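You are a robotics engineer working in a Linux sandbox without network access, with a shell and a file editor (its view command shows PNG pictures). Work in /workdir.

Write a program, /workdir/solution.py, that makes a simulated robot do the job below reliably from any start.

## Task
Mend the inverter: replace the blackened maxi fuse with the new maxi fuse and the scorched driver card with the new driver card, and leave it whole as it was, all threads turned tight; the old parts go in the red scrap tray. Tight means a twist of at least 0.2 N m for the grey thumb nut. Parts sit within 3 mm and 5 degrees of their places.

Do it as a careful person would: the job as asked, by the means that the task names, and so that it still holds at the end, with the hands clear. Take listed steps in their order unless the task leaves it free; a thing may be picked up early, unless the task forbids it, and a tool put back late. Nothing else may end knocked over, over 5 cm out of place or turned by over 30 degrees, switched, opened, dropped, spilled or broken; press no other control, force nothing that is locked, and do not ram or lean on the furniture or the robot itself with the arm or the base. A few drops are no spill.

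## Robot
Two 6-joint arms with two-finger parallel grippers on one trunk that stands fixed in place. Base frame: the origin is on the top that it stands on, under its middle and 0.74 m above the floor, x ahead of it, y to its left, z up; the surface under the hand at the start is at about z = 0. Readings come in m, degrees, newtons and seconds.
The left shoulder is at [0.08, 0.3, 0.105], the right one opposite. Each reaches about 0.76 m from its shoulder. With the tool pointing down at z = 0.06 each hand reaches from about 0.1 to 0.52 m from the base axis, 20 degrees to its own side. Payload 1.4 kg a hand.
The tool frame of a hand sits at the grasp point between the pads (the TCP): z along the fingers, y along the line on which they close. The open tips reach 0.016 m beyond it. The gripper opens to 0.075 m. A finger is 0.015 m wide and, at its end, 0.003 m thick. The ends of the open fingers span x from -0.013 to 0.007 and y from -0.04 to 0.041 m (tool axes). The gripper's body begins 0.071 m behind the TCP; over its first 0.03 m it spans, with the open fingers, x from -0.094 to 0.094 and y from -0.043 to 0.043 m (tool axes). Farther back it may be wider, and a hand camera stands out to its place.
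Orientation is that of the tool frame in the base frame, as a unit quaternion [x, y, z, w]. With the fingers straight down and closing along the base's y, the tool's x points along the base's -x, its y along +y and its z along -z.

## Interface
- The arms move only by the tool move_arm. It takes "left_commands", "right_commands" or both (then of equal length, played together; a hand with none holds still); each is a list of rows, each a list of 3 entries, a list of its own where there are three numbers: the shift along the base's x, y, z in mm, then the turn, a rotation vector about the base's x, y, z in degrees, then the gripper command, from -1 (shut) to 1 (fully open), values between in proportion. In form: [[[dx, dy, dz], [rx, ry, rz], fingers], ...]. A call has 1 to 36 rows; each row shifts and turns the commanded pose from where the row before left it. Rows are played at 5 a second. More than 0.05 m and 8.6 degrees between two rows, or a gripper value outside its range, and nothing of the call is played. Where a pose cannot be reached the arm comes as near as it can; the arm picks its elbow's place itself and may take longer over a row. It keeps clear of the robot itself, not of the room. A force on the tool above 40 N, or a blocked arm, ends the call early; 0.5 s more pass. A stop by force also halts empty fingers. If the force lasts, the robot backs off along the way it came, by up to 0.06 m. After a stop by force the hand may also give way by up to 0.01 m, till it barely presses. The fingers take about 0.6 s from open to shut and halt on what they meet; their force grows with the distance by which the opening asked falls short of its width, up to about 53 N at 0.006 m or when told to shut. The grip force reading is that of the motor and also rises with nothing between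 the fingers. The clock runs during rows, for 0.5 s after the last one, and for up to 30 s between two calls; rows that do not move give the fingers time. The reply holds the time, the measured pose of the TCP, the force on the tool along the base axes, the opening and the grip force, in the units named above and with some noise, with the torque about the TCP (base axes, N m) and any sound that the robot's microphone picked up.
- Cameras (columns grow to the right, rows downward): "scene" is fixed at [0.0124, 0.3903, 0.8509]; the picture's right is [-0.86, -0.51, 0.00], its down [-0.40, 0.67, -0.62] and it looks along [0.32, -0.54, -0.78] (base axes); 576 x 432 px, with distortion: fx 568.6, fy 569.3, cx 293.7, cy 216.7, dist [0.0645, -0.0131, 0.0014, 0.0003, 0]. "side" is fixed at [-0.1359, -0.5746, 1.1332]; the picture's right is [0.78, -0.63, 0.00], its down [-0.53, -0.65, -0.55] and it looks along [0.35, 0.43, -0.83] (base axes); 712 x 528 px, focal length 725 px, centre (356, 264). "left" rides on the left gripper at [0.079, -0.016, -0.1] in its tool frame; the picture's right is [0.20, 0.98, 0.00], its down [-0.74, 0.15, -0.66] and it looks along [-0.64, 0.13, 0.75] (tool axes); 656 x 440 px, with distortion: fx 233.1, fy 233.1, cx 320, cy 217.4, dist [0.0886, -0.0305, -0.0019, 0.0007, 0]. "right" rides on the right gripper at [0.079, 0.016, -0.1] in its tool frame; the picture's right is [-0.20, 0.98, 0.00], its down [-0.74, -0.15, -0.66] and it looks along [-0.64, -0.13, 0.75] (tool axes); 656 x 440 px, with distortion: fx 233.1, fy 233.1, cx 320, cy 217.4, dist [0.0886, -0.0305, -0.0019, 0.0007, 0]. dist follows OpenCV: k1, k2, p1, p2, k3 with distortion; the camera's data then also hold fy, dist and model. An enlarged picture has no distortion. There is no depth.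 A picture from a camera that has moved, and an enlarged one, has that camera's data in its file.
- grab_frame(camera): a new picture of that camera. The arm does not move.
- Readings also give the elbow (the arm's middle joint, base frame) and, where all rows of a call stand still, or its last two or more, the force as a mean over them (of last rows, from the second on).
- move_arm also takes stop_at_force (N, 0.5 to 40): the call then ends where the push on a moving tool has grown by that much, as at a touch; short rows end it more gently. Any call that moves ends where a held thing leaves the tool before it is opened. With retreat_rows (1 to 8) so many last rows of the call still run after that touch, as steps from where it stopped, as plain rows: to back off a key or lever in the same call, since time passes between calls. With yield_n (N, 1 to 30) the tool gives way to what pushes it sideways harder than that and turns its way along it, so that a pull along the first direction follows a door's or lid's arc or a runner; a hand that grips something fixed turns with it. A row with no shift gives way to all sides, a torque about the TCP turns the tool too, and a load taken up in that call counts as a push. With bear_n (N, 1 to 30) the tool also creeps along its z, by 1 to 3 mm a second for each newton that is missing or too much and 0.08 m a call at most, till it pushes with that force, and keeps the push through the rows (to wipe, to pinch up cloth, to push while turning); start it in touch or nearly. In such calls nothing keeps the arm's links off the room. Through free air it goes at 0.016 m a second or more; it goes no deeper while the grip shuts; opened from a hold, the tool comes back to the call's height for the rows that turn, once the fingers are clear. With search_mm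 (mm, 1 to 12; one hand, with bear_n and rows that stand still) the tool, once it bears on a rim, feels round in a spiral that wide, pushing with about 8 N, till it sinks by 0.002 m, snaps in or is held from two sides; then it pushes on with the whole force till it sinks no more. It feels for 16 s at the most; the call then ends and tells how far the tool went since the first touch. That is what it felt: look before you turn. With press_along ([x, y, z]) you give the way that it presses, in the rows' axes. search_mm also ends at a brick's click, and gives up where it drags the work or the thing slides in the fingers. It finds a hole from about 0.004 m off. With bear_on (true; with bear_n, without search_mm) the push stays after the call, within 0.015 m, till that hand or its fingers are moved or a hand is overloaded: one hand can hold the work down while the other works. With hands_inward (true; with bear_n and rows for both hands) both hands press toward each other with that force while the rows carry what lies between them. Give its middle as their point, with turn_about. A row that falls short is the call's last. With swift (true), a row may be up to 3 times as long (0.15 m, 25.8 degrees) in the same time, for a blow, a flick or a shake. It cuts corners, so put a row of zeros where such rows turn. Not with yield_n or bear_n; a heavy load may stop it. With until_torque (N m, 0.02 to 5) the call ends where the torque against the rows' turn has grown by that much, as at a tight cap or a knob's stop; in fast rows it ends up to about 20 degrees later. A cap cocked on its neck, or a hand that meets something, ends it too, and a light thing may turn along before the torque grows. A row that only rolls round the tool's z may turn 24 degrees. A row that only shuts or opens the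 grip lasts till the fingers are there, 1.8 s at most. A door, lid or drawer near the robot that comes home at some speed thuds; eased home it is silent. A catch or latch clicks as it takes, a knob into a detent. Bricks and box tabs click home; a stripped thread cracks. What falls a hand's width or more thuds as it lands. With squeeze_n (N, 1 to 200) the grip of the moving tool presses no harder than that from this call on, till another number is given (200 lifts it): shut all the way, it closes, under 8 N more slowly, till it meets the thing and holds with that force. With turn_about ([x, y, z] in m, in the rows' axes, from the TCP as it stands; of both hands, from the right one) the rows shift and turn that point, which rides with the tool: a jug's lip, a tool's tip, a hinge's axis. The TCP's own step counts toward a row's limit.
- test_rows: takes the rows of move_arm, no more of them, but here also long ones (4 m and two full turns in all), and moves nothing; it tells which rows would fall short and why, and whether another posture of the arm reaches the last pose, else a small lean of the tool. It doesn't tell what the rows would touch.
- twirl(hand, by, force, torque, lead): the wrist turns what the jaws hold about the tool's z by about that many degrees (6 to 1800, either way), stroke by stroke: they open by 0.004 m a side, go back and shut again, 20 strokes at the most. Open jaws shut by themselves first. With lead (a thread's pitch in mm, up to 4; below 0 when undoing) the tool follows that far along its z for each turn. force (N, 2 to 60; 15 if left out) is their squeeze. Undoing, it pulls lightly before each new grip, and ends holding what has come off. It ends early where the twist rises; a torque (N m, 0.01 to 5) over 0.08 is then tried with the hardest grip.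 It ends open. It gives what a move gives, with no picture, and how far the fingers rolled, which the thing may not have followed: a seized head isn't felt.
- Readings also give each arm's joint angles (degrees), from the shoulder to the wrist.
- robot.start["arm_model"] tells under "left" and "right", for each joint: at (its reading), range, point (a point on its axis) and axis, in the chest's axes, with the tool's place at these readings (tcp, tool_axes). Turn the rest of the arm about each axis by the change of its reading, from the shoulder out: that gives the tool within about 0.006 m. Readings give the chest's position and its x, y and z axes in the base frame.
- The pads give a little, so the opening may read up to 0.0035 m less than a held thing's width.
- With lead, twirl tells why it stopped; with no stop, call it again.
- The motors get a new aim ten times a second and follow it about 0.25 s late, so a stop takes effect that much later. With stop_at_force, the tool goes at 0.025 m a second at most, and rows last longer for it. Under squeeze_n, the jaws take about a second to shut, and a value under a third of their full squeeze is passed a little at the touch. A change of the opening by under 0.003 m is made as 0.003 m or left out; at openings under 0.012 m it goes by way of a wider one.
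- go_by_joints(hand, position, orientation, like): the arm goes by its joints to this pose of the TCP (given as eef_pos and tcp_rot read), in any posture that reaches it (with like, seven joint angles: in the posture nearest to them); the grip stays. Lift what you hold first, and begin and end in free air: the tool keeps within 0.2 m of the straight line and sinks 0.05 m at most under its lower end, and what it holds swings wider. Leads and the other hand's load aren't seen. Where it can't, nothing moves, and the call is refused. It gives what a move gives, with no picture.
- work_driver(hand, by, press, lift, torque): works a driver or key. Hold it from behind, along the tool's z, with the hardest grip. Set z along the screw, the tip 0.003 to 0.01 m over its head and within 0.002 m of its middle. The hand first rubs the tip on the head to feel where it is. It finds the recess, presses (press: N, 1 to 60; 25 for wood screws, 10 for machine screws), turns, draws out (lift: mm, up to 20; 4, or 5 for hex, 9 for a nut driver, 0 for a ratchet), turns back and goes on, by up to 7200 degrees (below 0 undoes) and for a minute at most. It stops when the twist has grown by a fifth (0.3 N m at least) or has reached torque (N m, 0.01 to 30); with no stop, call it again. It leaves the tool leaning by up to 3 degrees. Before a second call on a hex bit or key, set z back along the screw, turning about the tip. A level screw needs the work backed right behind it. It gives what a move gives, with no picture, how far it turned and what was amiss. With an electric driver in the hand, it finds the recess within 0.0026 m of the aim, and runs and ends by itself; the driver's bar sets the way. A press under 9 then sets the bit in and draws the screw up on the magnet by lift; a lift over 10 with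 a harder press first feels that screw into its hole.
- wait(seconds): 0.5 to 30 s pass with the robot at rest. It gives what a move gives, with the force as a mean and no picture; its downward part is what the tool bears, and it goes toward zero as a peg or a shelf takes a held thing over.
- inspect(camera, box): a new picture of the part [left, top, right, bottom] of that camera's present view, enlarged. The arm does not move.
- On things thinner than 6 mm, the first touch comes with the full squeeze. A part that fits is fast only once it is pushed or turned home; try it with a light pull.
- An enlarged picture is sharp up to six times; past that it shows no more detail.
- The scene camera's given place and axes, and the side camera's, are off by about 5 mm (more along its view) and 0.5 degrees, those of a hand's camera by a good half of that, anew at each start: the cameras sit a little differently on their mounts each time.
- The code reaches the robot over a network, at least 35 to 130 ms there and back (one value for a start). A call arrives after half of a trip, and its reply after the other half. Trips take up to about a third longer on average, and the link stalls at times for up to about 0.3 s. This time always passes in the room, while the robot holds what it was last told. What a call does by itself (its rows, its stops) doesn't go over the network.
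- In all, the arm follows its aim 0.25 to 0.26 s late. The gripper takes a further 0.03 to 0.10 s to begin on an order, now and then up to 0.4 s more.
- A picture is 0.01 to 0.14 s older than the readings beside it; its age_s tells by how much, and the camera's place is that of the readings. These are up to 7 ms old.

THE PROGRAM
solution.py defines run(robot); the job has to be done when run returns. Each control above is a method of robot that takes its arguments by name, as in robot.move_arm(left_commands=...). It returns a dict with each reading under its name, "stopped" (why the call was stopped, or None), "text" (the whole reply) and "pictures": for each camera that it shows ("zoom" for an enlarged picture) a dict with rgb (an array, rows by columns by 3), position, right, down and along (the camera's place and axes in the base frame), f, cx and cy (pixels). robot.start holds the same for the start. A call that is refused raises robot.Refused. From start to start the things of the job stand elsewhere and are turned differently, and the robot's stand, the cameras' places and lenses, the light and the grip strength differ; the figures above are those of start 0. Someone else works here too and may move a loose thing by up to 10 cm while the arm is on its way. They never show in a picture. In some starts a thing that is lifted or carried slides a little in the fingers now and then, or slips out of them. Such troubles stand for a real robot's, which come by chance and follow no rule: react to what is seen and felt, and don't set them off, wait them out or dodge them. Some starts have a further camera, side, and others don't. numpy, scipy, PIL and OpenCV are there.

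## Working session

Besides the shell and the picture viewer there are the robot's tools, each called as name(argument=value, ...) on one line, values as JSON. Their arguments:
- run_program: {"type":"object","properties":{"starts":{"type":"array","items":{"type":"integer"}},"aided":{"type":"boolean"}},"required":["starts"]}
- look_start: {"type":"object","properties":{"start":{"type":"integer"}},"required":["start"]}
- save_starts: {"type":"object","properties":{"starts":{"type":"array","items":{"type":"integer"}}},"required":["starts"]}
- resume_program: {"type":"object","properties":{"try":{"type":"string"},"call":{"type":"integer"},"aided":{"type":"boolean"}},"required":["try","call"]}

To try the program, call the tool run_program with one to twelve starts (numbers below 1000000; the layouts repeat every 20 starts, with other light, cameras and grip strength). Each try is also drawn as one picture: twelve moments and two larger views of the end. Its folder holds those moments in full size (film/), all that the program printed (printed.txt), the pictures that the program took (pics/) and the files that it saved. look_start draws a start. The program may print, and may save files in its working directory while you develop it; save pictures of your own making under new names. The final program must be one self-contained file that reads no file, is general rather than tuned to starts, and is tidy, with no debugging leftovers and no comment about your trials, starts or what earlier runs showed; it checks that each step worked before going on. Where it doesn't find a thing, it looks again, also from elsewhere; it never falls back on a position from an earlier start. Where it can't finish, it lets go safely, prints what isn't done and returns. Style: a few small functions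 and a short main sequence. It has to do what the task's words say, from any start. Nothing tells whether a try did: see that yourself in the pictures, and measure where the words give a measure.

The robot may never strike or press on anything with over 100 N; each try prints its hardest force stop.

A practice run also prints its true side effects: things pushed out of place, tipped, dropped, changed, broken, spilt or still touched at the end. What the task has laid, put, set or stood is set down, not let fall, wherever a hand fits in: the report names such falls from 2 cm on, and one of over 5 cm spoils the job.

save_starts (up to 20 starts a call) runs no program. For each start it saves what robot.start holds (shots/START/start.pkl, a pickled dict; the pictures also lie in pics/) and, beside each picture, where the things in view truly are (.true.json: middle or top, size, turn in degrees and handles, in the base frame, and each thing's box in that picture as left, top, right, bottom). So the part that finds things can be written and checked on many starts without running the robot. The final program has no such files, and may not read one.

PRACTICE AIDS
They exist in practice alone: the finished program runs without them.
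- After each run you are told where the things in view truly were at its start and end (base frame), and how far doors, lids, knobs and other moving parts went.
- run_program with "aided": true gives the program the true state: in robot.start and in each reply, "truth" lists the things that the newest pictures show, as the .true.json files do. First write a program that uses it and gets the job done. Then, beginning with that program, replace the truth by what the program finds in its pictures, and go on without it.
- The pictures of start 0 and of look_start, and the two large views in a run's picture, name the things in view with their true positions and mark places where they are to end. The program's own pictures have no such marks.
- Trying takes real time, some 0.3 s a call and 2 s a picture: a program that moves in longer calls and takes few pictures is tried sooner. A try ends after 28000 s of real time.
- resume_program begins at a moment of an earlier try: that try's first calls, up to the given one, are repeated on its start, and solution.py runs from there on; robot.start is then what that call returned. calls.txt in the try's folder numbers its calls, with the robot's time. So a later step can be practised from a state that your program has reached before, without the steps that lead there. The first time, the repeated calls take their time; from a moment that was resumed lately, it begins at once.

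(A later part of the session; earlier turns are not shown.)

```bash
cd /workdir && sed -n 1,380p dev/core.py
```

```text
import contextlib
import functools
import itertools

import cv2
import numpy as np
from scipy.optimize import least_squares
from scipy.spatial import ConvexHull
from scipy.spatial.transform import Rotation

# ---------------------------------------------------------------- geometry (mm, degrees)

X, Y, Z = np.eye(3)


def turn(vector):
    return cv2.Rodrigues(np.radians(np.array(vector, float)))[0]


def angles(rotation):
    return np.degrees(Rotation.from_matrix(rotation).as_rotvec())


def pose(place=(0, 0, 0), rotation=np.eye(3)):
    result = np.eye(4)
    result[:3, :3], result[:3, 3] = rotation, place
    return result


def twist(six):
    return pose(six[:3], turn(six[3:]))


def untwist(frame):
    return np.r_[frame[:3, 3], angles(frame[:3, :3])]


def inv(frame):
    return pose(-frame[:3, :3].T @ frame[:3, 3], frame[:3, :3].T)


def apply(frame, points):
    return np.asarray(points, float) @ frame[:3, :3].T + frame[:3, 3]


def shifted(frame, by):
    return pose(frame[:3, 3] + by, frame[:3, :3])


def tool(place, yaw=0, pitch=0):
    """Fingers down with the camera behind them, leaned forward by pitch, then headed along yaw."""
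    return pose(place, turn(Z * yaw) @ turn(Y * (180 - pitch)))


def heading(vector):
    return np.degrees(np.arctan2(vector[1], vector[0]))


def slant(frame):
    return np.degrees(np.arccos(np.clip(frame[2, 2], -1, 1)))


def wrap(angle, period=360):
    return (angle + period / 2) % period - period / 2


norm = np.linalg.norm

# ---------------------------------------------------------------- the arm's kinematics

LOW = np.array([-148, -88, 2, -88, 2, -118.])
HIGH = np.array([173, 118, 175, 88, 178, 118.])
UPPER_ARM, FOREARM, WRIST, TOOL = 264., np.array([245., 0, 60]), 74., np.array([44, 0, 166.4])
DEAD_BAND = np.outer([-1, 1], [.38, .8, .65, .52, .6, .6])
PLAY = np.array([.17, .04, .03, .06, .1, .14])
STIFFNESS = np.radians([80, 80, 80, 10, 10, 10])
SAFE = 138
APEX = np.array([7., 0, 13])


def forward(side, q):
    """Tool pose in the frame of the arm's foot; side is 1 for the right arm and -1 for the left."""
    rotation = turn(Z * side * q[0])
    place = rotation @ (20 * X)
    for pitch, link in ((q[1], UPPER_ARM * Z), (q[2] - 90, FOREARM), (q[3], WRIST * X)):
        rotation = rotation @ turn(Y * pitch)
        place = place + rotation @ link
    rotation = rotation @ turn(Z * side * (90 - q[4])) @ turn(X * side * q[5]) @ turn(Y * 90)
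    return pose(place + rotation @ TOOL, rotation)


def inverse(side, frame):
    """Joint angles for a tool pose; beyond the arm's length the elbow is put outside its range."""
    wrist = apply(frame, -TOOL)
    yaw = heading(wrist)
    local = turn(-Z * yaw) @ frame[:3, :3]
    pitch = np.degrees(np.arctan2(-local[2, 2], local[0, 2]))
    bend = np.degrees(np.arcsin(np.clip(local[1, 2], -1, 1)))
    joint = np.array([norm(wrist[:2]) - 20, 0, wrist[2]]) - turn(Y * pitch) @ (WRIST * X)
    cosine = (UPPER_ARM ** 2 + joint @ joint - FOREARM @ FOREARM) / (2 * UPPER_ARM * norm(joint))
    shoulder = np.degrees(np.arctan2(joint[0], joint[2]) - np.arccos(np.clip(cosine, -1, 1)))
    fore = joint - turn(Y * shoulder) @ (UPPER_ARM * Z)
    slope = np.degrees(np.arctan2(FOREARM[2], FOREARM[0]) - np.arctan2(fore[2], fore[0]))
    rest = (turn(Y * pitch) @ turn(Z * bend)).T @ local
    elbow = slope - shoulder + 90 - 1000 * max(0, abs(cosine) - 1)
    return np.array([side * yaw, shoulder, elbow, wrap(pitch - slope), 90 - side * bend, side * heading(rest[1:, 1])])


def margin(q):
    return min((q - LOW).min(), (HIGH - q).min())

# ---------------------------------------------------------------- pictures


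class Picture:
    def __init__(self, data, gains=1):
        self.rgb = np.float32(data['rgb'] * gains)
        self.size = np.array(self.rgb.shape[1::-1])
        self.focal = np.array([data['f'], data.get('fy', data['f'])])
        self.centre = np.array([data['cx'], data['cy']])
        self.dist = np.array(data.get('dist', np.zeros(5)), float)
        axes = Rotation.from_matrix(np.array([data['right'], data['down'], data['along']]).T)
        self.frame = pose(1000 * np.array(data['position']), axes.as_matrix())

    def pixels(self, local):
        depth = np.maximum(local[..., 2], 1e-3)
        x, y = np.clip(local[..., 0] / depth, -3, 3), np.clip(local[..., 1] / depth, -3, 3)
        k1, k2, p1, p2 = self.dist[:4]
        r = np.minimum(x * x + y * y, 3)
        k = 1 + k1 * r + k2 * r * r
        return np.stack([x * k + 2 * p1 * x * y + p2 * (r + 2 * x * x),
                         y * k + 2 * p2 * x * y + p1 * (r + 2 * y * y)], -1) * self.focal + self.centre

    def project(self, points):
        return self.pixels(apply(inv(self.frame), points))

    def inside(self, pixels, border=3):
        return ((pixels > border) & (pixels < self.size - 1 - border)).all(-1)

    def rays(self, pixels):
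        flat = (np.reshape(pixels, (-1, 1, 2)).astype(float) - self.centre) / self.focal
        flat = cv2.undistortPoints(flat, np.eye(3), self.dist)[:, 0]
        return np.c_[flat, np.ones(len(flat))]

    def on_level(self, pixels, height):
        rays = self.rays(pixels) @ self.frame[:3, :3].T
        return self.frame[:3, 3] + rays * ((height - self.frame[2, 3]) / rays[:, 2])[:, None]


def sample(image, pixels):
    if not pixels.size:
        return np.zeros(pixels.shape[:2] + image.shape[2:])
    return cv2.remap(image, np.float32(pixels), None, cv2.INTER_LINEAR)


def blur(image, sigma):
    return cv2.GaussianBlur(image, (0, 0), sigma)


def white_balance(colours, usual):
    """Gains that give the middling one of some colours its usual tint."""
    colours = np.reshape(colours, (-1, 3)) + 1.
    return usual / np.median(colours / colours[:, 1:2], 0)

# ---------------------------------------------------------------- fitting wire models to pictures


def line(start, end, step=2., trim=0.):
    """Points along a line, each with the line's direction."""
    start, end = np.array(start, float), np.array(end, float)
    length = norm(end - start)
    count = max(1, int((length - 2 * trim) / step))
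    along = trim + (np.arange(count) + .5) * (length - 2 * trim) / count
    return np.c_[start + along[:, None] * (end - start) / length, np.tile((end - start) / length, (count, 1))]


def rectangle(x0, x1, y0, y1, z, step=2., trim=0.):
    corners = [(x0, y0, z), (x1, y0, z), (x1, y1, z), (x0, y1, z)]
    return np.vstack([line(corners[k - 1], corners[k], step, trim) for k in range(4)])


def circle(centre, radius, count=24):
    angle = np.arange(count) * 2 * np.pi / count
    return np.c_[centre + radius * np.c_[np.cos(angle), np.sin(angle), 0 * angle],
                 -np.sin(angle), np.cos(angle), 0 * angle]


def outline(picture, view, wires):
    """Where the wires fall in the picture, their normals there, and which are in view."""
    local = apply(view, wires[:, :3])
    pixels = picture.pixels(local)
    along = picture.pixels(local + .3 * wires[:, 3:6] @ view[:3, :3].T) - pixels
    along /= norm(along, axis=1, keepdims=True) + 1e-9
    seen = picture.inside(pixels) & (local[:, 2] > 20) & (norm(local[:, :2], axis=1) < 1.7 * local[:, 2])
    return pixels, along[:, ::-1] * [-1, 1], seen


def peaks(profile, offsets, least):
    """Offset of each row's best peak, nearer ones preferred, and whether it is strong enough."""
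    rows = np.arange(len(profile))
    best = np.argmax(profile * (1 - .4 * abs(offsets) / offsets[-1]), 1)
    inner = np.clip(best, 2, len(offsets) - 3)
    before, peak, after = profile[rows, inner - 2], profile[rows, inner], profile[rows, inner + 2]
    fine = np.clip((before - after) / np.minimum(before - 2 * peak + after, -1e-6), -2, 2)
    return offsets[inner] + fine * (offsets[1] - offsets[0]), (best == inner) & (peak > least) & (before * after > 0)


def fit(picture, start, spread, match, reaches, noise=.5, change=np.zeros(6)):
    """Refine a model's pose in the camera frame. spread is the covariance of a twist in the model's axes.

    match(view, reach) gives model points, the pixels that they were found at, and the normals there.
    Returns the twist, its covariance and the number of points that agree.
    """
    prior = np.linalg.inv(spread)
    for reach in reaches:
        points, found, normals = match(start @ twist(change), reach)
        scale = max(reach / 5, noise)
        for _ in range(4):
            view = start @ twist(change)
            local = apply(view, points)
            pixels = picture.pixels(local)
            miss = ((pixels - found) * normals).sum(1)
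            pull = ((picture.pixels(local + .01 * view[:3, :3].T[:, None]) - pixels) * normals).sum(2).T / .01
            slopes = np.c_[pull @ turn(change[3:]).T, np.radians(np.cross(points, pull))]
            weights = 1 / (scale * (1 + (miss / scale) ** 2)) ** 2
            information = slopes.T @ (slopes * weights[:, None]) + prior
            change = change - np.linalg.solve(information, slopes.T @ (weights * miss) + prior @ change)
    return change, np.linalg.inv(information), int((abs(miss) < 1.5 * scale).sum())


BOARD_LINES = np.vstack(
    [rectangle(*sides, 8, 4, 6) for sides in ((-110, 210, -380, 380), (-80, 56, 142, 348), (86, 190, 167, 323),
                                             (-20, 84, -287, -143), (-79, -45, -273, -137))]
    + [circle((118, y, 8), 15) for y in (-84, -28, 28, 84)])


def painted_lines(picture):
    """How much each pixel looks like a light line on the blue board."""
    smooth = blur(picture.rgb, .6)
    width = 2 * int(picture.focal[0] / 75) + 1
    ground = cv2.morphologyEx(smooth, cv2.MORPH_OPEN, np.ones((width, width), np.uint8))
    red, green, blue = ground.transpose(2, 0, 1) + 1
    board = (red < .93 * green) & (red > .5 * green) & (blue > .98 * green) & (blue < 1.35 * green) & (green > 45)
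    return (smooth[..., 0] - red + 1) / (green + 20) * cv2.dilate(board.astype(np.uint8), None)


def match_board(picture, lines, origin):
    wires = BOARD_LINES.copy()
    wires[:, :3], wires[:, 3:] = apply(origin, wires[:, :3]), wires[:, 3:] @ origin[:3, :3].T
    border = (abs(BOARD_LINES[:, 0] - 50) == 160) | (abs(BOARD_LINES[:, 1]) == 380)

    def match(view, reach):
        pixels, normals, seen = outline(picture, view, wires)
        aside = picture.pixels(apply(view, wires[:, :3] + np.cross(wires[:, 3:], origin[:3, 2]))) - pixels
        if reach < 4:
            seen &= abs((aside * normals).sum(1)) > np.where(border, .75, .35)
        offsets = np.arange(-reach, reach + .1, .5)
        offset, strong = peaks(sample(lines, pixels[:, None] + normals[:, None] * offsets[:, None]), offsets, .07)
        return wires[seen & strong, :3], (pixels + normals * offset[:, None])[seen & strong], normals[seen & strong]
    return match


def likely_turns(picture, lines, span):
    """Turns of the camera that lay the board's lines best on those in the picture."""
    nearness = np.exp(-cv2.distanceTransform((lines < .12).astype(np.uint8), cv2.DIST_L2, 3) ** 2 / 18)
    view = inv(picture.frame)
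    local = apply(view, BOARD_LINES[outline(picture, view, BOARD_LINES)[2], :3][::3])
    steps = np.arange(-span, span + .1)
    turns = Rotation.from_rotvec(np.stack(np.meshgrid(steps, steps, steps[::2]), -1).reshape(-1, 3), degrees=True)
    score = sample(nearness, picture.pixels(local @ turns.as_matrix())).sum(1)
    return [pose(rotation=turns[k].as_matrix()) for k in np.argsort(-score)[:6]]


def plan_view(picture, image, xs, ys, height):
    """An image of a picture's size, laid flat on a level; its rows run along x and its columns along y."""
    return sample(image, picture.project(np.stack(np.broadcast_arrays(xs[:, None], ys, height), -1)))


def find_board(picture):
    """The board's level pose as a fixed camera has it, and the number of points that agree."""
    lines, xs, ys = painted_lines(picture), np.arange(-100, 900, 4), np.arange(-800, 900, 4)
    seen = blur(np.minimum(plan_view(picture, lines, xs, ys, 8), .2), 1)
    seen, found = seen - blur(seen, 4), []
    for yaw in range(-45, 46):
        cells = np.round(BOARD_LINES[:, :3] @ turn(Z * yaw).T / 4).astype(int)[:, :2]
        low = cells.min(0)
        pattern = np.zeros(cells.max(0) - low + 1, np.float32)
        pattern[tuple((cells - low).T)] = 1
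        _, score, _, (column, row) = cv2.minMaxLoc(cv2.matchTemplate(seen, pattern, cv2.TM_CCORR))
        found.append((score, yaw, xs[row] - 4 * low[0], ys[column] - 4 * low[1]))
    _, yaw, x, y = max(found)
    board = pose((x, y, 0), turn(Z * yaw))
    change, _, count = fit(picture, inv(picture.frame) @ board, np.diag(np.square([10, 10, 6, .6, .6, 2])),
                           match_board(picture, lines, np.eye(4)), (6, 4, 3, 2))
    board = board @ twist(change)
    return pose(board[:3, 3] * (X + Y), turn(Z * heading(board[:3, 0]))), count


def tinted(picture, hues, least):
    """Mask of the pixels whose hue lies in a range and whose saturation is above least."""
    hue, saturation, value = cv2.cvtColor(blur(picture.rgb, .7), cv2.COLOR_RGB2HSV).transpose(2, 0, 1)
    return ((hue - hues[0]) % 360 < hues[1] - hues[0]) & (saturation > least) & (value > 30)


def patches(picture, mask, height):
    """The patches of a mask, each as the points of its rim on a level, the largest first."""
    rims = cv2.findContours(mask.astype(np.uint8), cv2.RETR_EXTERNAL, cv2.CHAIN_APPROX_NONE)[0]
    rims = [picture.on_level(rim, height)[:, :2].astype(np.float32) for rim in rims
            if len(rim) > 12 and (picture.rays(rim) @ picture.frame[2, :3]).max() < -.2]
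    return sorted(rims, key=cv2.contourArea, reverse=True)

# ---------------------------------------------------------------- keeping clear


class Solid:
    """The convex hull of some points."""

    def __init__(self, points):
        self.points, self.hull = points, ConvexHull(points)
        planes = np.unique(self.hull.equations.round(4), axis=0)
        self.normals, self.offsets = planes[:, :3].T, planes[:, 3]

    def distance(self, points):
        return (points @ self.normals + self.offsets).max(-1)

    def hides(self, points, eye):
        slopes = (eye - points) @ self.normals + 1e-9
        crossings = -(points @ self.normals + self.offsets + .05) / slopes
        return np.where(slopes < 0, crossings, 0).max(1) < np.where(slopes > 0, crossings, 1).min(1)

    def wires(self, step):
        """Points along the edges, each with the edge's direction and the normals of the faces beside it."""
        faces, normals, wires = self.hull.simplices, self.hull.equations[:, :3], []
        for one, others in enumerate(self.hull.neighbors):
            for other in others[(others > one) & (normals[others] @ normals[one] < .999)]:
                points = line(*self.points[np.intersect1d(faces[one], faces[other])], step)
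                wires.append(np.c_[points, np.tile(np.r_[normals[one], normals[other]], (len(points), 1))])
        return np.vstack(wires)


def block(x, y, top, bottom, radius=0., bevel=0.):
    """Points on an upright block with half sides x and y, its corners rounded and its rims bevelled."""
    return np.array([(a * (x - radius + (radius - inset) * np.cos(angle)), b * (y - radius + (radius - inset) * np.sin(angle)), z)
                     for z, inset in {(top, bevel), (top - bevel, 0), (bottom + bevel, 0), (bottom, bevel)}
                     for a in (-1, 1) for b in (-1, 1) for angle in np.linspace(0, np.pi / 2, 4 if radius else 1)])


def box(middle, half, top):
    return Solid(block(*half, top, -100) + (*middle[:2], 0))


class Rod:
    def __init__(self, ends, radius):
        (self.start, self.end), self.axis, self.radius = ends, ends[1] - ends[0], radius

    def distance(self, points):
        along = np.clip((points - self.start) @ self.axis / (self.axis @ self.axis), 0, 1)
        return norm(points - self.start - along[:, None] * self.axis, axis=1) - self.radius


def finger(width, side, levels):
    """Points on a finger at some levels along the tool's z."""
    points = []
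    for z in levels:
        back, thick = np.interp(-z, [-16, 30, 45, 49], [4, 51, 74, 95]), np.interp(-z, [-16, 8, 55], [3, 6, 21])
        points += [(x, side * (width / 2 + y), z) for x in np.linspace(-back, 7, 2 + int(back / 12)) for y in (0, thick)]
    return np.array(points)


@functools.lru_cache
def hand_shape(width):
    """Points on each finger, the body, the camera, its stalk and the motor, in the tool's frame."""
    def grid(*axes):
        return np.array(list(itertools.product(*axes)), float)

    return [*(finger(width, side, np.r_[16:-50:-8.125, -63]) for side in (-1, 1)),
            grid((-94, -69, -44, -18, 7), (-43, -22, 0, 22, 43), (-66, -88)), grid((66, 98), (-30, 0, 30), (-126, -94)),
            grid(range(-10, 70, 12), (-5, 5), (-120, -112)), grid((-90, -44, -14), (-30, 0, 30), range(-112, -240, -28))]

# ---------------------------------------------------------------- a hand
```

```bash
cd /workdir && sed -n 380,739p dev/core.py
```

```text
# ---------------------------------------------------------------- a hand


class Failed(Exception):
    """A step that did not work."""


class Hand:
    """One arm, moved by true poses in the inverter's frame.

    The motors' readings are mapped to true poses by a Kalman filter that each picture of the board updates. Its
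    state is the joints' offsets, a twist at the foot, a twist at the tool, and a local twist that fades with travel.
    """
    SPREAD = np.r_[[2.5] * 6, 10, 10, 5, 1, 1, 1.5, 3, 3, 4, .5, .5, .5, 1.2, 1.2, 1.2, .25, .25, .25]

    def __init__(self, robot, name):
        self.robot, self.name, self.side = robot, name, 1 if name == 'right' else -1
        self.foot = pose((60, -300 * self.side, 105))
        self.placed, self.other, self.load, self.held, self.span = self.foot, None, None, None, 0
        self.errors, self.doubt = np.zeros(24), np.diag(self.SPREAD ** 2)
        self.band, self.slack, self.grip, self.q = DEAD_BAND, np.zeros(6), 1., None
        self.aim, self.barred, self.gains = [], [], np.ones(3)
        self.read(robot.start)
        self.command = self.q
        self.lens = Picture(robot.start['pictures'][name])
        self.mount = inv(self.foot @ forward(self.side, self.q)) @ self.lens.frame

    def read(self, reply):
        self.reply = reply
        reading = pose(1000 * np.array(reply[self.name + '_eef_pos']),
                       Rotation.from_quat(reply[self.name + '_tcp_rot']).as_matrix())
        before, self.q = self.q, inverse(self.side, inv(self.foot) @ reading)
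        self.width = 1000 * reply[self.name + '_width']
        self.force = np.array(reply[self.name + '_wrist_force'])
        self.torque = np.array(reply[self.name + '_ft_torque'])
        self.squeeze = reply[self.name + '_finger_force']
        if before is not None:
            self.slack = np.clip(self.slack + self.q - before, -PLAY, PLAY)
            keep = np.r_[np.ones(18), np.full(6, np.exp(-norm(self.q - before) / 120))]
            self.errors = self.errors * keep
            self.band = DEAD_BAND + (self.band - DEAD_BAND) * keep[-1]
            self.doubt = self.doubt * np.outer(keep, keep) + np.diag((1 - keep ** 2) * self.SPREAD ** 2)
        self.bring_load()

    def bring_load(self):
        if self.load:
            self.load.frame = self.true() @ self.held

    def true(self, q=None, errors=None):
        q, errors = self.q if q is None else q, self.errors if errors is None else errors
        arm = forward(self.side, q - np.clip(self.slack + q - self.q, -PLAY, PLAY) + errors[:6])
        return self.placed @ twist(errors[6:12]) @ arm @ twist(errors[12:18] + errors[18:])

    def joints(self, frame):
        """Motor angles for a true pose, before the gears' play."""
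        arm = inv(self.placed @ twist(self.errors[6:12])) @ frame @ inv(twist(self.errors[12:18] + self.errors[18:]))
        return inverse(self.side, arm) - self.errors[:6]

    @property
    def base(self):
        return self.placed @ inv(self.foot)

    @property
    def place(self):
        return self.true()[:3, 3]

    # ---- moving

    def commands(self, path):
        """Commands that draw the joints along a path, each leading by the joint's play and dead band."""
        lead, slack, last, result = self.command - self.q, self.slack, self.q - self.slack, []
        for q in path:
            lead = np.clip(lead + 15 * (q - last), *self.band)
            slack = np.clip(slack + 3 * (q - last), -PLAY, PLAY)
            result.append(q + slack + lead)
            last = q
        return result

    def play(self, commands, rest=2, first=0, **options):
        """Send joint commands as rows of the tool's pose; returns why the arm stopped early, if it did."""
        still = [[0, 0, 0], [0, 0, 0], self.grip]
        rows, before, scale = [still] * first, forward(self.side, self.command), 3 if options.get('swift') else 1
        for self.command in np.clip(np.reshape(commands, (-1, 6)), LOW + .5, HIGH - .5):
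            after = forward(self.side, self.command)
            shift, rotation = after[:3, 3] - before[:3, 3], angles(after[:3, :3] @ before[:3, :3].T)
            parts = int(max(norm(shift) / 48, norm(rotation) / 8.4) / scale) + 1
            rows += [[(shift / parts).tolist(), (rotation / parts).tolist(), self.grip]] * parts
            before = after
        rows += [still] * rest
        for begin in range(0, len(rows), 36):
            self.read(self.robot.move_arm(**{self.name + '_commands': rows[begin:begin + 36]}, **options))
            stopped = self.reply['stopped'] or 'out of reach' in self.reply['text']
            slipped = self.load and self.width < self.span - 2.5
            if stopped or slipped:
                self.relax()
            if slipped:
                thing, self.load = self.load, None
                thing.lost = thing.upset = True
                raise Failed(f'the {thing.name} has slipped from the fingers')
            if stopped:
                return stopped

    def relax(self):
        """Make the arm's command the pose that it has."""
        q, reading = self.q, self.foot @ forward(self.side, self.q)
        try:
            self.read(self.robot.go_by_joints(hand=self.name, position=(reading[:3, 3] / 1000).tolist(),
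                                              orientation=Rotation.from_matrix(reading[:3, :3]).as_quat().tolist()))
            self.command = q
        except self.robot.Refused:
            if self.reply['stopped'] or 'out of reach' in self.reply['text']:
                self.command = q
            else:
                self.let_up()

    def levers(self, q):
        """How far the tool goes for a degree of each joint."""
        links = [self.true(q + unit)[:3, 3] - self.true(q - unit)[:3, 3] for unit in np.eye(6)]
        return np.array(links) / 2 / (1 - PLAY)[:, None]

    def strain(self, q, force):
        """How far the command has to lie beyond the joint angles q for the tool to push with a force."""
        return np.degrees(self.levers(q)) @ force / 1000 / STIFFNESS

    def follow(self, path, force=None, **options):
        """Follow a path of joint angles, bearing on something with a force if one is given."""
        strains = [0 if force is None else self.strain(q, force) for q in path]
        if self.play([command + strain for command, strain in zip(self.commands(path), strains)], **options):
            self.barred += self.aim
            raise Failed(f'the {self.name} arm was stopped on its way')

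    def push(self, force, path=(), **options):
        """Follow a path, and then press with a force."""
        links = path[-1] if len(path) else self.q - self.slack
        strain = self.strain(links, force)
        *commands, last = self.commands([*path, links + np.clip(strain, -.1, .1)])
        return self.play(commands + [last + strain], **options)

    def let_up(self):
        """Stop pressing."""
        self.play(self.q + self.band.mean(0), rest=1)

    def bearing(self, place):
        return heading(place - self.placed[:3, 3])

    def eased(self, frame):
        """A tool pose leaned outward as little as the wrist's range asks for."""
        across = turn(Z * self.bearing(frame[:3, 3])) @ Y
        for _ in range(12):
            q = self.joints(frame)
            excess = 8 if q[2] < LOW[2] else min(q[3] - HIGH[3] + 3.5, 16) / 2
            if excess < .1:
                break
            frame = pose(frame[:3, 3], turn(-across * excess) @ frame[:3, :3])
        return frame

    def room(self, frame):
        return margin(self.joints(frame))

    def shape(self, frame, width):
        """Points on the hand and on the wrist's motor, which stands out from it."""
        wrist = apply(frame, -TOOL)
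        across = turn(Z * self.bearing(wrist)) @ Y
        out = np.cross(frame[:3, 2], across) / norm(np.cross(frame[:3, 2], across))
        motor = np.array([(x, y, z) for x in (-25, 10, 45) for y in (-35, 0, 35) for z in (60, 100)])
        return np.vstack([apply(frame, np.vstack(hand_shape(width))), wrist + motor @ [np.cross(out, across), across, out]])

    def solids(self, frame, width):
        return [Solid(apply(frame, points)) for points in hand_shape(width)]

    def fingers(self, frame, width=None):
        return [apply(frame, finger(width or self.width, side, (16, 8, -8, -30, -45))) for side in (-1, 1)]

    def links(self, q):
        """The arm's column and upper arm, in the frame of its foot."""
        shoulder = pose(rotation=turn(Z * self.side * q[0])) @ pose(20 * X, turn(Y * q[1]))
        return Rod(np.array([-105 * Z, 10 * Z]), 45), Rod(apply(shoulder, [0 * Z, UPPER_ARM * Z]), 57)

    def clearance(self, frame, width, obstacles):
        """The gap between the arm at a pose and the obstacles or the robot itself, which keeps its distance unasked."""
        q, other = self.joints(frame), self.other
        elbow = apply(self.placed, self.links(q)[1].end + np.outer([-54, 54], Y))
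        points, read = np.vstack([self.shape(frame, width), elbow]), apply(forward(self.side, q), np.vstack(hand_shape(75)))
        trunk = [Rod(apply(self.base, [-40 * Z, 25 * Z]), 60), Rod(apply(self.base, [0 * Z, 75 * Z]), 46),
                 Rod(apply(self.base, [(0, 0, 90), (-170, 0, 600)]), 28)]
        return min(*(link.distance(read).min() for link in self.links(q)),
                   *(link.distance(apply(inv(other.placed), points)).min() for link in other.links(other.q)),
                   *(obstacle.distance(points).min() for obstacle in trunk + obstacles))

    def best(self, options, obstacles, enough=8.):
        """Of options (cost, opening, poses, ...), the one in reach with the most clearance for its cost, and its merit."""
        def price(option):
            return option[0] + 8 * sum(norm(untwist(inv(frame) @ option[2][0])) < 15 for frame in self.barred)

        merit, chosen = -np.inf, None
        for option in sorted(options, key=price):
            cost, width, frames = price(option), *option[1:3]
            if enough - cost > merit and min(map(self.room, frames)) > 3:
                gap = min(self.clearance(frame, width, obstacles) for frame in frames)
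                if gap > 0 and min(gap, enough) - cost > merit:
                    merit, chosen = min(gap, enough) - cost, option
        return chosen, merit

    def choose(self, options, obstacles, enough=8.):
        chosen, _ = self.best(options, obstacles, enough)
        if chosen is None:
            raise Failed(f'the {self.name} hand has no room')
        self.aim = [chosen[2][0]]
        return chosen[1:]

    def swing(self, frame, step=7.):
        """Travel through free air, joint by joint but without sinking on the way."""
        frame, start, height = self.eased(frame), self.q - self.slack, self.place[2]
        goal = np.clip(self.joints(frame), LOW + 2, HIGH - 2)
        count = int(max(abs(goal - start)[:5].max(), abs(goal - start)[5] / 2, norm(frame[:3, 3] - self.place) / 5) / step) + 1
        path = []
        for part in np.arange(1, count + 1) / count:
            between = self.true(start + part * (goal - start))
            between[2, 3] = max(between[2, 3], height + part * (frame[2, 3] - height))
            path.append(self.joints(self.eased(between)))
        self.follow(path[:-1] + [goal], swift=True)

    def glide(self, frame, step=10., **options):
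        """Move in a straight line, by about step mm a row."""
        start = self.true()
        shift, rotation = frame[:3, 3] - start[:3, 3], angles(frame[:3, :3] @ start[:3, :3].T)
        count = int(max(norm(shift), 2 * norm(rotation)) / step) + 1
        frames = [pose(start[:3, 3] + part * shift, turn(part * rotation) @ start[:3, :3])
                  for part in np.arange(1, count + 1) / count]
        self.follow([self.joints(self.eased(frame)) for frame in frames], **options)

    def rise(self, height, step=15.):
        if self.place[2] < height - 5:
            self.glide(shifted(self.true(), Z * (height - self.place[2])), step, rest=0)

    def travel(self, frame, height=SAFE):
        """Go up, over and down to a pose."""
        self.rise(height)
        self.swing(shifted(frame, Z * max(0, height - frame[2, 3])))
        if frame[2, 3] < height:
            self.glide(frame, 15)

    def settle(self, frame, within=.6, square=.7):
        """Come to rest at a pose in free air, learning on the way how far each joint trails its command."""
        frame = self.eased(frame)
        for _ in range(7):
            before, links, miss = self.q, self.q - self.slack, frame[:3, 3] - self.place
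            if norm(angles(frame[:3, :3] @ self.true()[:3, :3].T)) > square:
                change = self.joints(frame) - links
            elif norm(miss) > within:
                levers = self.levers(self.q)[:3]
                change = np.r_[np.linalg.solve(levers.T, miss), 0, 0, 0]
                change[:3] *= abs(change[:3]) * norm(levers, axis=1) > .25
            else:
                return True
            self.follow([links + change])
            lag = self.command - self.q + .1 * np.sign(change) * (abs(self.q - before) < .02)
            self.band = np.clip(np.where([change < -.02, change > .02], lag, self.band), DEAD_BAND - 1.2, DEAD_BAND + 1.2)
        return False

    def opening(self, width):
        """Set the opening that the next rows ask for."""
        self.grip = float(np.clip(width / 37.5 - 1, -1, 1))

    def jaws(self, width):
        self.opening(width)
        self.play([], rest=1)

    # ---- seeing

    def picture(self, box=None):
        reply = self.robot.grab_frame(camera=self.name) if box is None else self.robot.inspect(camera=self.name, box=box)
        picture = Picture(next(iter(reply['pictures'].values())), self.gains)
        picture.frame = self.true() @ self.mount
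        return picture

    def zoom(self, point, radius):
        """An enlarged picture of what lies within radius of a point."""
        self.lens.frame = self.true() @ self.mount
        half = np.clip(radius * self.lens.focal[0] / apply(inv(self.lens.frame), point)[2], 36, 215)
        half = half * self.lens.size / self.lens.size[1]
        middle = np.clip(self.lens.project(point), half, self.lens.size - half)
        return self.picture([int(value) for value in np.r_[middle - half, middle + half]])

    def balance(self):
        """Take the camera's colour cast from the board."""
        picture = self.picture()
        colours = plan_view(picture, picture.rgb, np.arange(-100, 200, 6), np.arange(-370, 371, 6), 8)
        red, green, blue = colours.transpose(2, 0, 1)
        bare = (.45 * blue < red) & (red < 1.05 * blue) & (green > .7 * np.percentile(green[green > 0], 80))
        self.gains = self.gains * white_balance(colours[bare], (.8, 1, 1.1))

    def learn(self, change, covariance, slopes):
        """Take in a tool twist that a picture gave."""
        spread = slopes @ self.doubt @ slopes.T
        gain = self.doubt @ slopes.T @ np.linalg.inv(spread)
        wanted = self.true() @ twist(change)
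        for _ in range(3):
            self.errors = self.errors + gain @ untwist(inv(self.true()) @ wanted)
        self.doubt = self.doubt - gain @ (spread - covariance) @ gain.T
        self.bring_load()

    def slopes(self):
        back = inv(self.true())
        return np.stack([untwist(back @ self.true(errors=self.errors + .01 * unit)) for unit in np.eye(24)], 1) / .01

    def locate(self):
        """Find the hand's true pose from the board's lines; whether enough of them are in view."""
        picture, slopes = self.picture(), self.slopes()
        lines, spread = painted_lines(picture), slopes @ self.doubt @ slopes.T
        starts = [np.eye(4)] + (likely_turns(picture, lines, 8) if spread[3:, 3:].trace() > 2 else [])
        fits = []
        for start in starts:
            frame = picture.frame @ start @ inv(self.mount)
            change, covariance, count = fit(picture, inv(self.mount), spread, match_board(picture, lines, inv(frame)),
                                            (8, 5, 3, 2))
            fits.append((count, frame @ inv(twist(change)), covariance))
        self.count, frame, covariance = max(fits, key=lambda entry: entry[0])
        self.surprise = untwist(inv(self.true()) @ frame)
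        if self.count > 80:
            self.learn(self.surprise, covariance, slopes)
        return self.count > 80

    def fingertips(self):
        """Rays from the camera to the two fingertips."""
        picture = self.picture([232, 140, 408, 258])
        bright, found = blur(picture.rgb, .8).max(2), []
        for side in (-1, 1):
            x, y = picture.pixels(apply(inv(self.mount), [5, side * (self.width / 2 + 1), 16])).astype(int)
            left, top = max(x - 45, 0), max(y - 45, 0)
            patch = bright[top:y + 45, left:x + 45]
            dark = patch < .6 * np.percentile(patch, 4) + .4 * min(np.percentile(patch[:15], 20), 2.5 * np.percentile(patch, 4))
            dark = cv2.morphologyEx(dark.astype(np.uint8), cv2.MORPH_OPEN, cv2.getStructuringElement(cv2.MORPH_ELLIPSE, (5, 5)))
            _, labels, stats, _ = cv2.connectedComponentsWithStats(dark)
            rows, columns = np.nonzero(labels == 1 + stats[1:, 4].argmax())
            widths = np.bincount(rows)
            share = np.clip(150 - np.cumsum(widths) + widths, 0, widths) / np.maximum(widths, 1)
            found.append([np.average(columns, weights=share[rows]) + left, np.average(rows, weights=share[rows]) + top])
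        return picture.rays(np.array(found))[:, :2]

    def calibrate(self):
        """Find where the camera sits on the hand, from its view of the fingertips over the bare board."""
        views = []
        for width in (75, 50, 25):
            self.jaws(width)
            views.append((self.width, self.fingertips()))

        def mount(five):
            return pose(self.mount[:3, 3] + five[:3], turn([five[3], 0, five[4]]) @ self.mount[:3, :3])

        def misses(five):
            tips = np.array([apply(inv(mount(five)), APEX + np.outer([-1, 1], Y) * (width / 2 + 1.57)) for width, _ in views])
            return np.r_[140 * (tips[..., :2] / tips[..., 2:] - [rays for _, rays in views]).ravel(), .03 * five[3:]]

        result = least_squares(misses, np.zeros(5))
        self.cal = np.r_[result.x, abs(result.fun).max()]
        if abs(result.fun).max() > .4:
            return False
        self.mount = mount(result.x)
        return True
```

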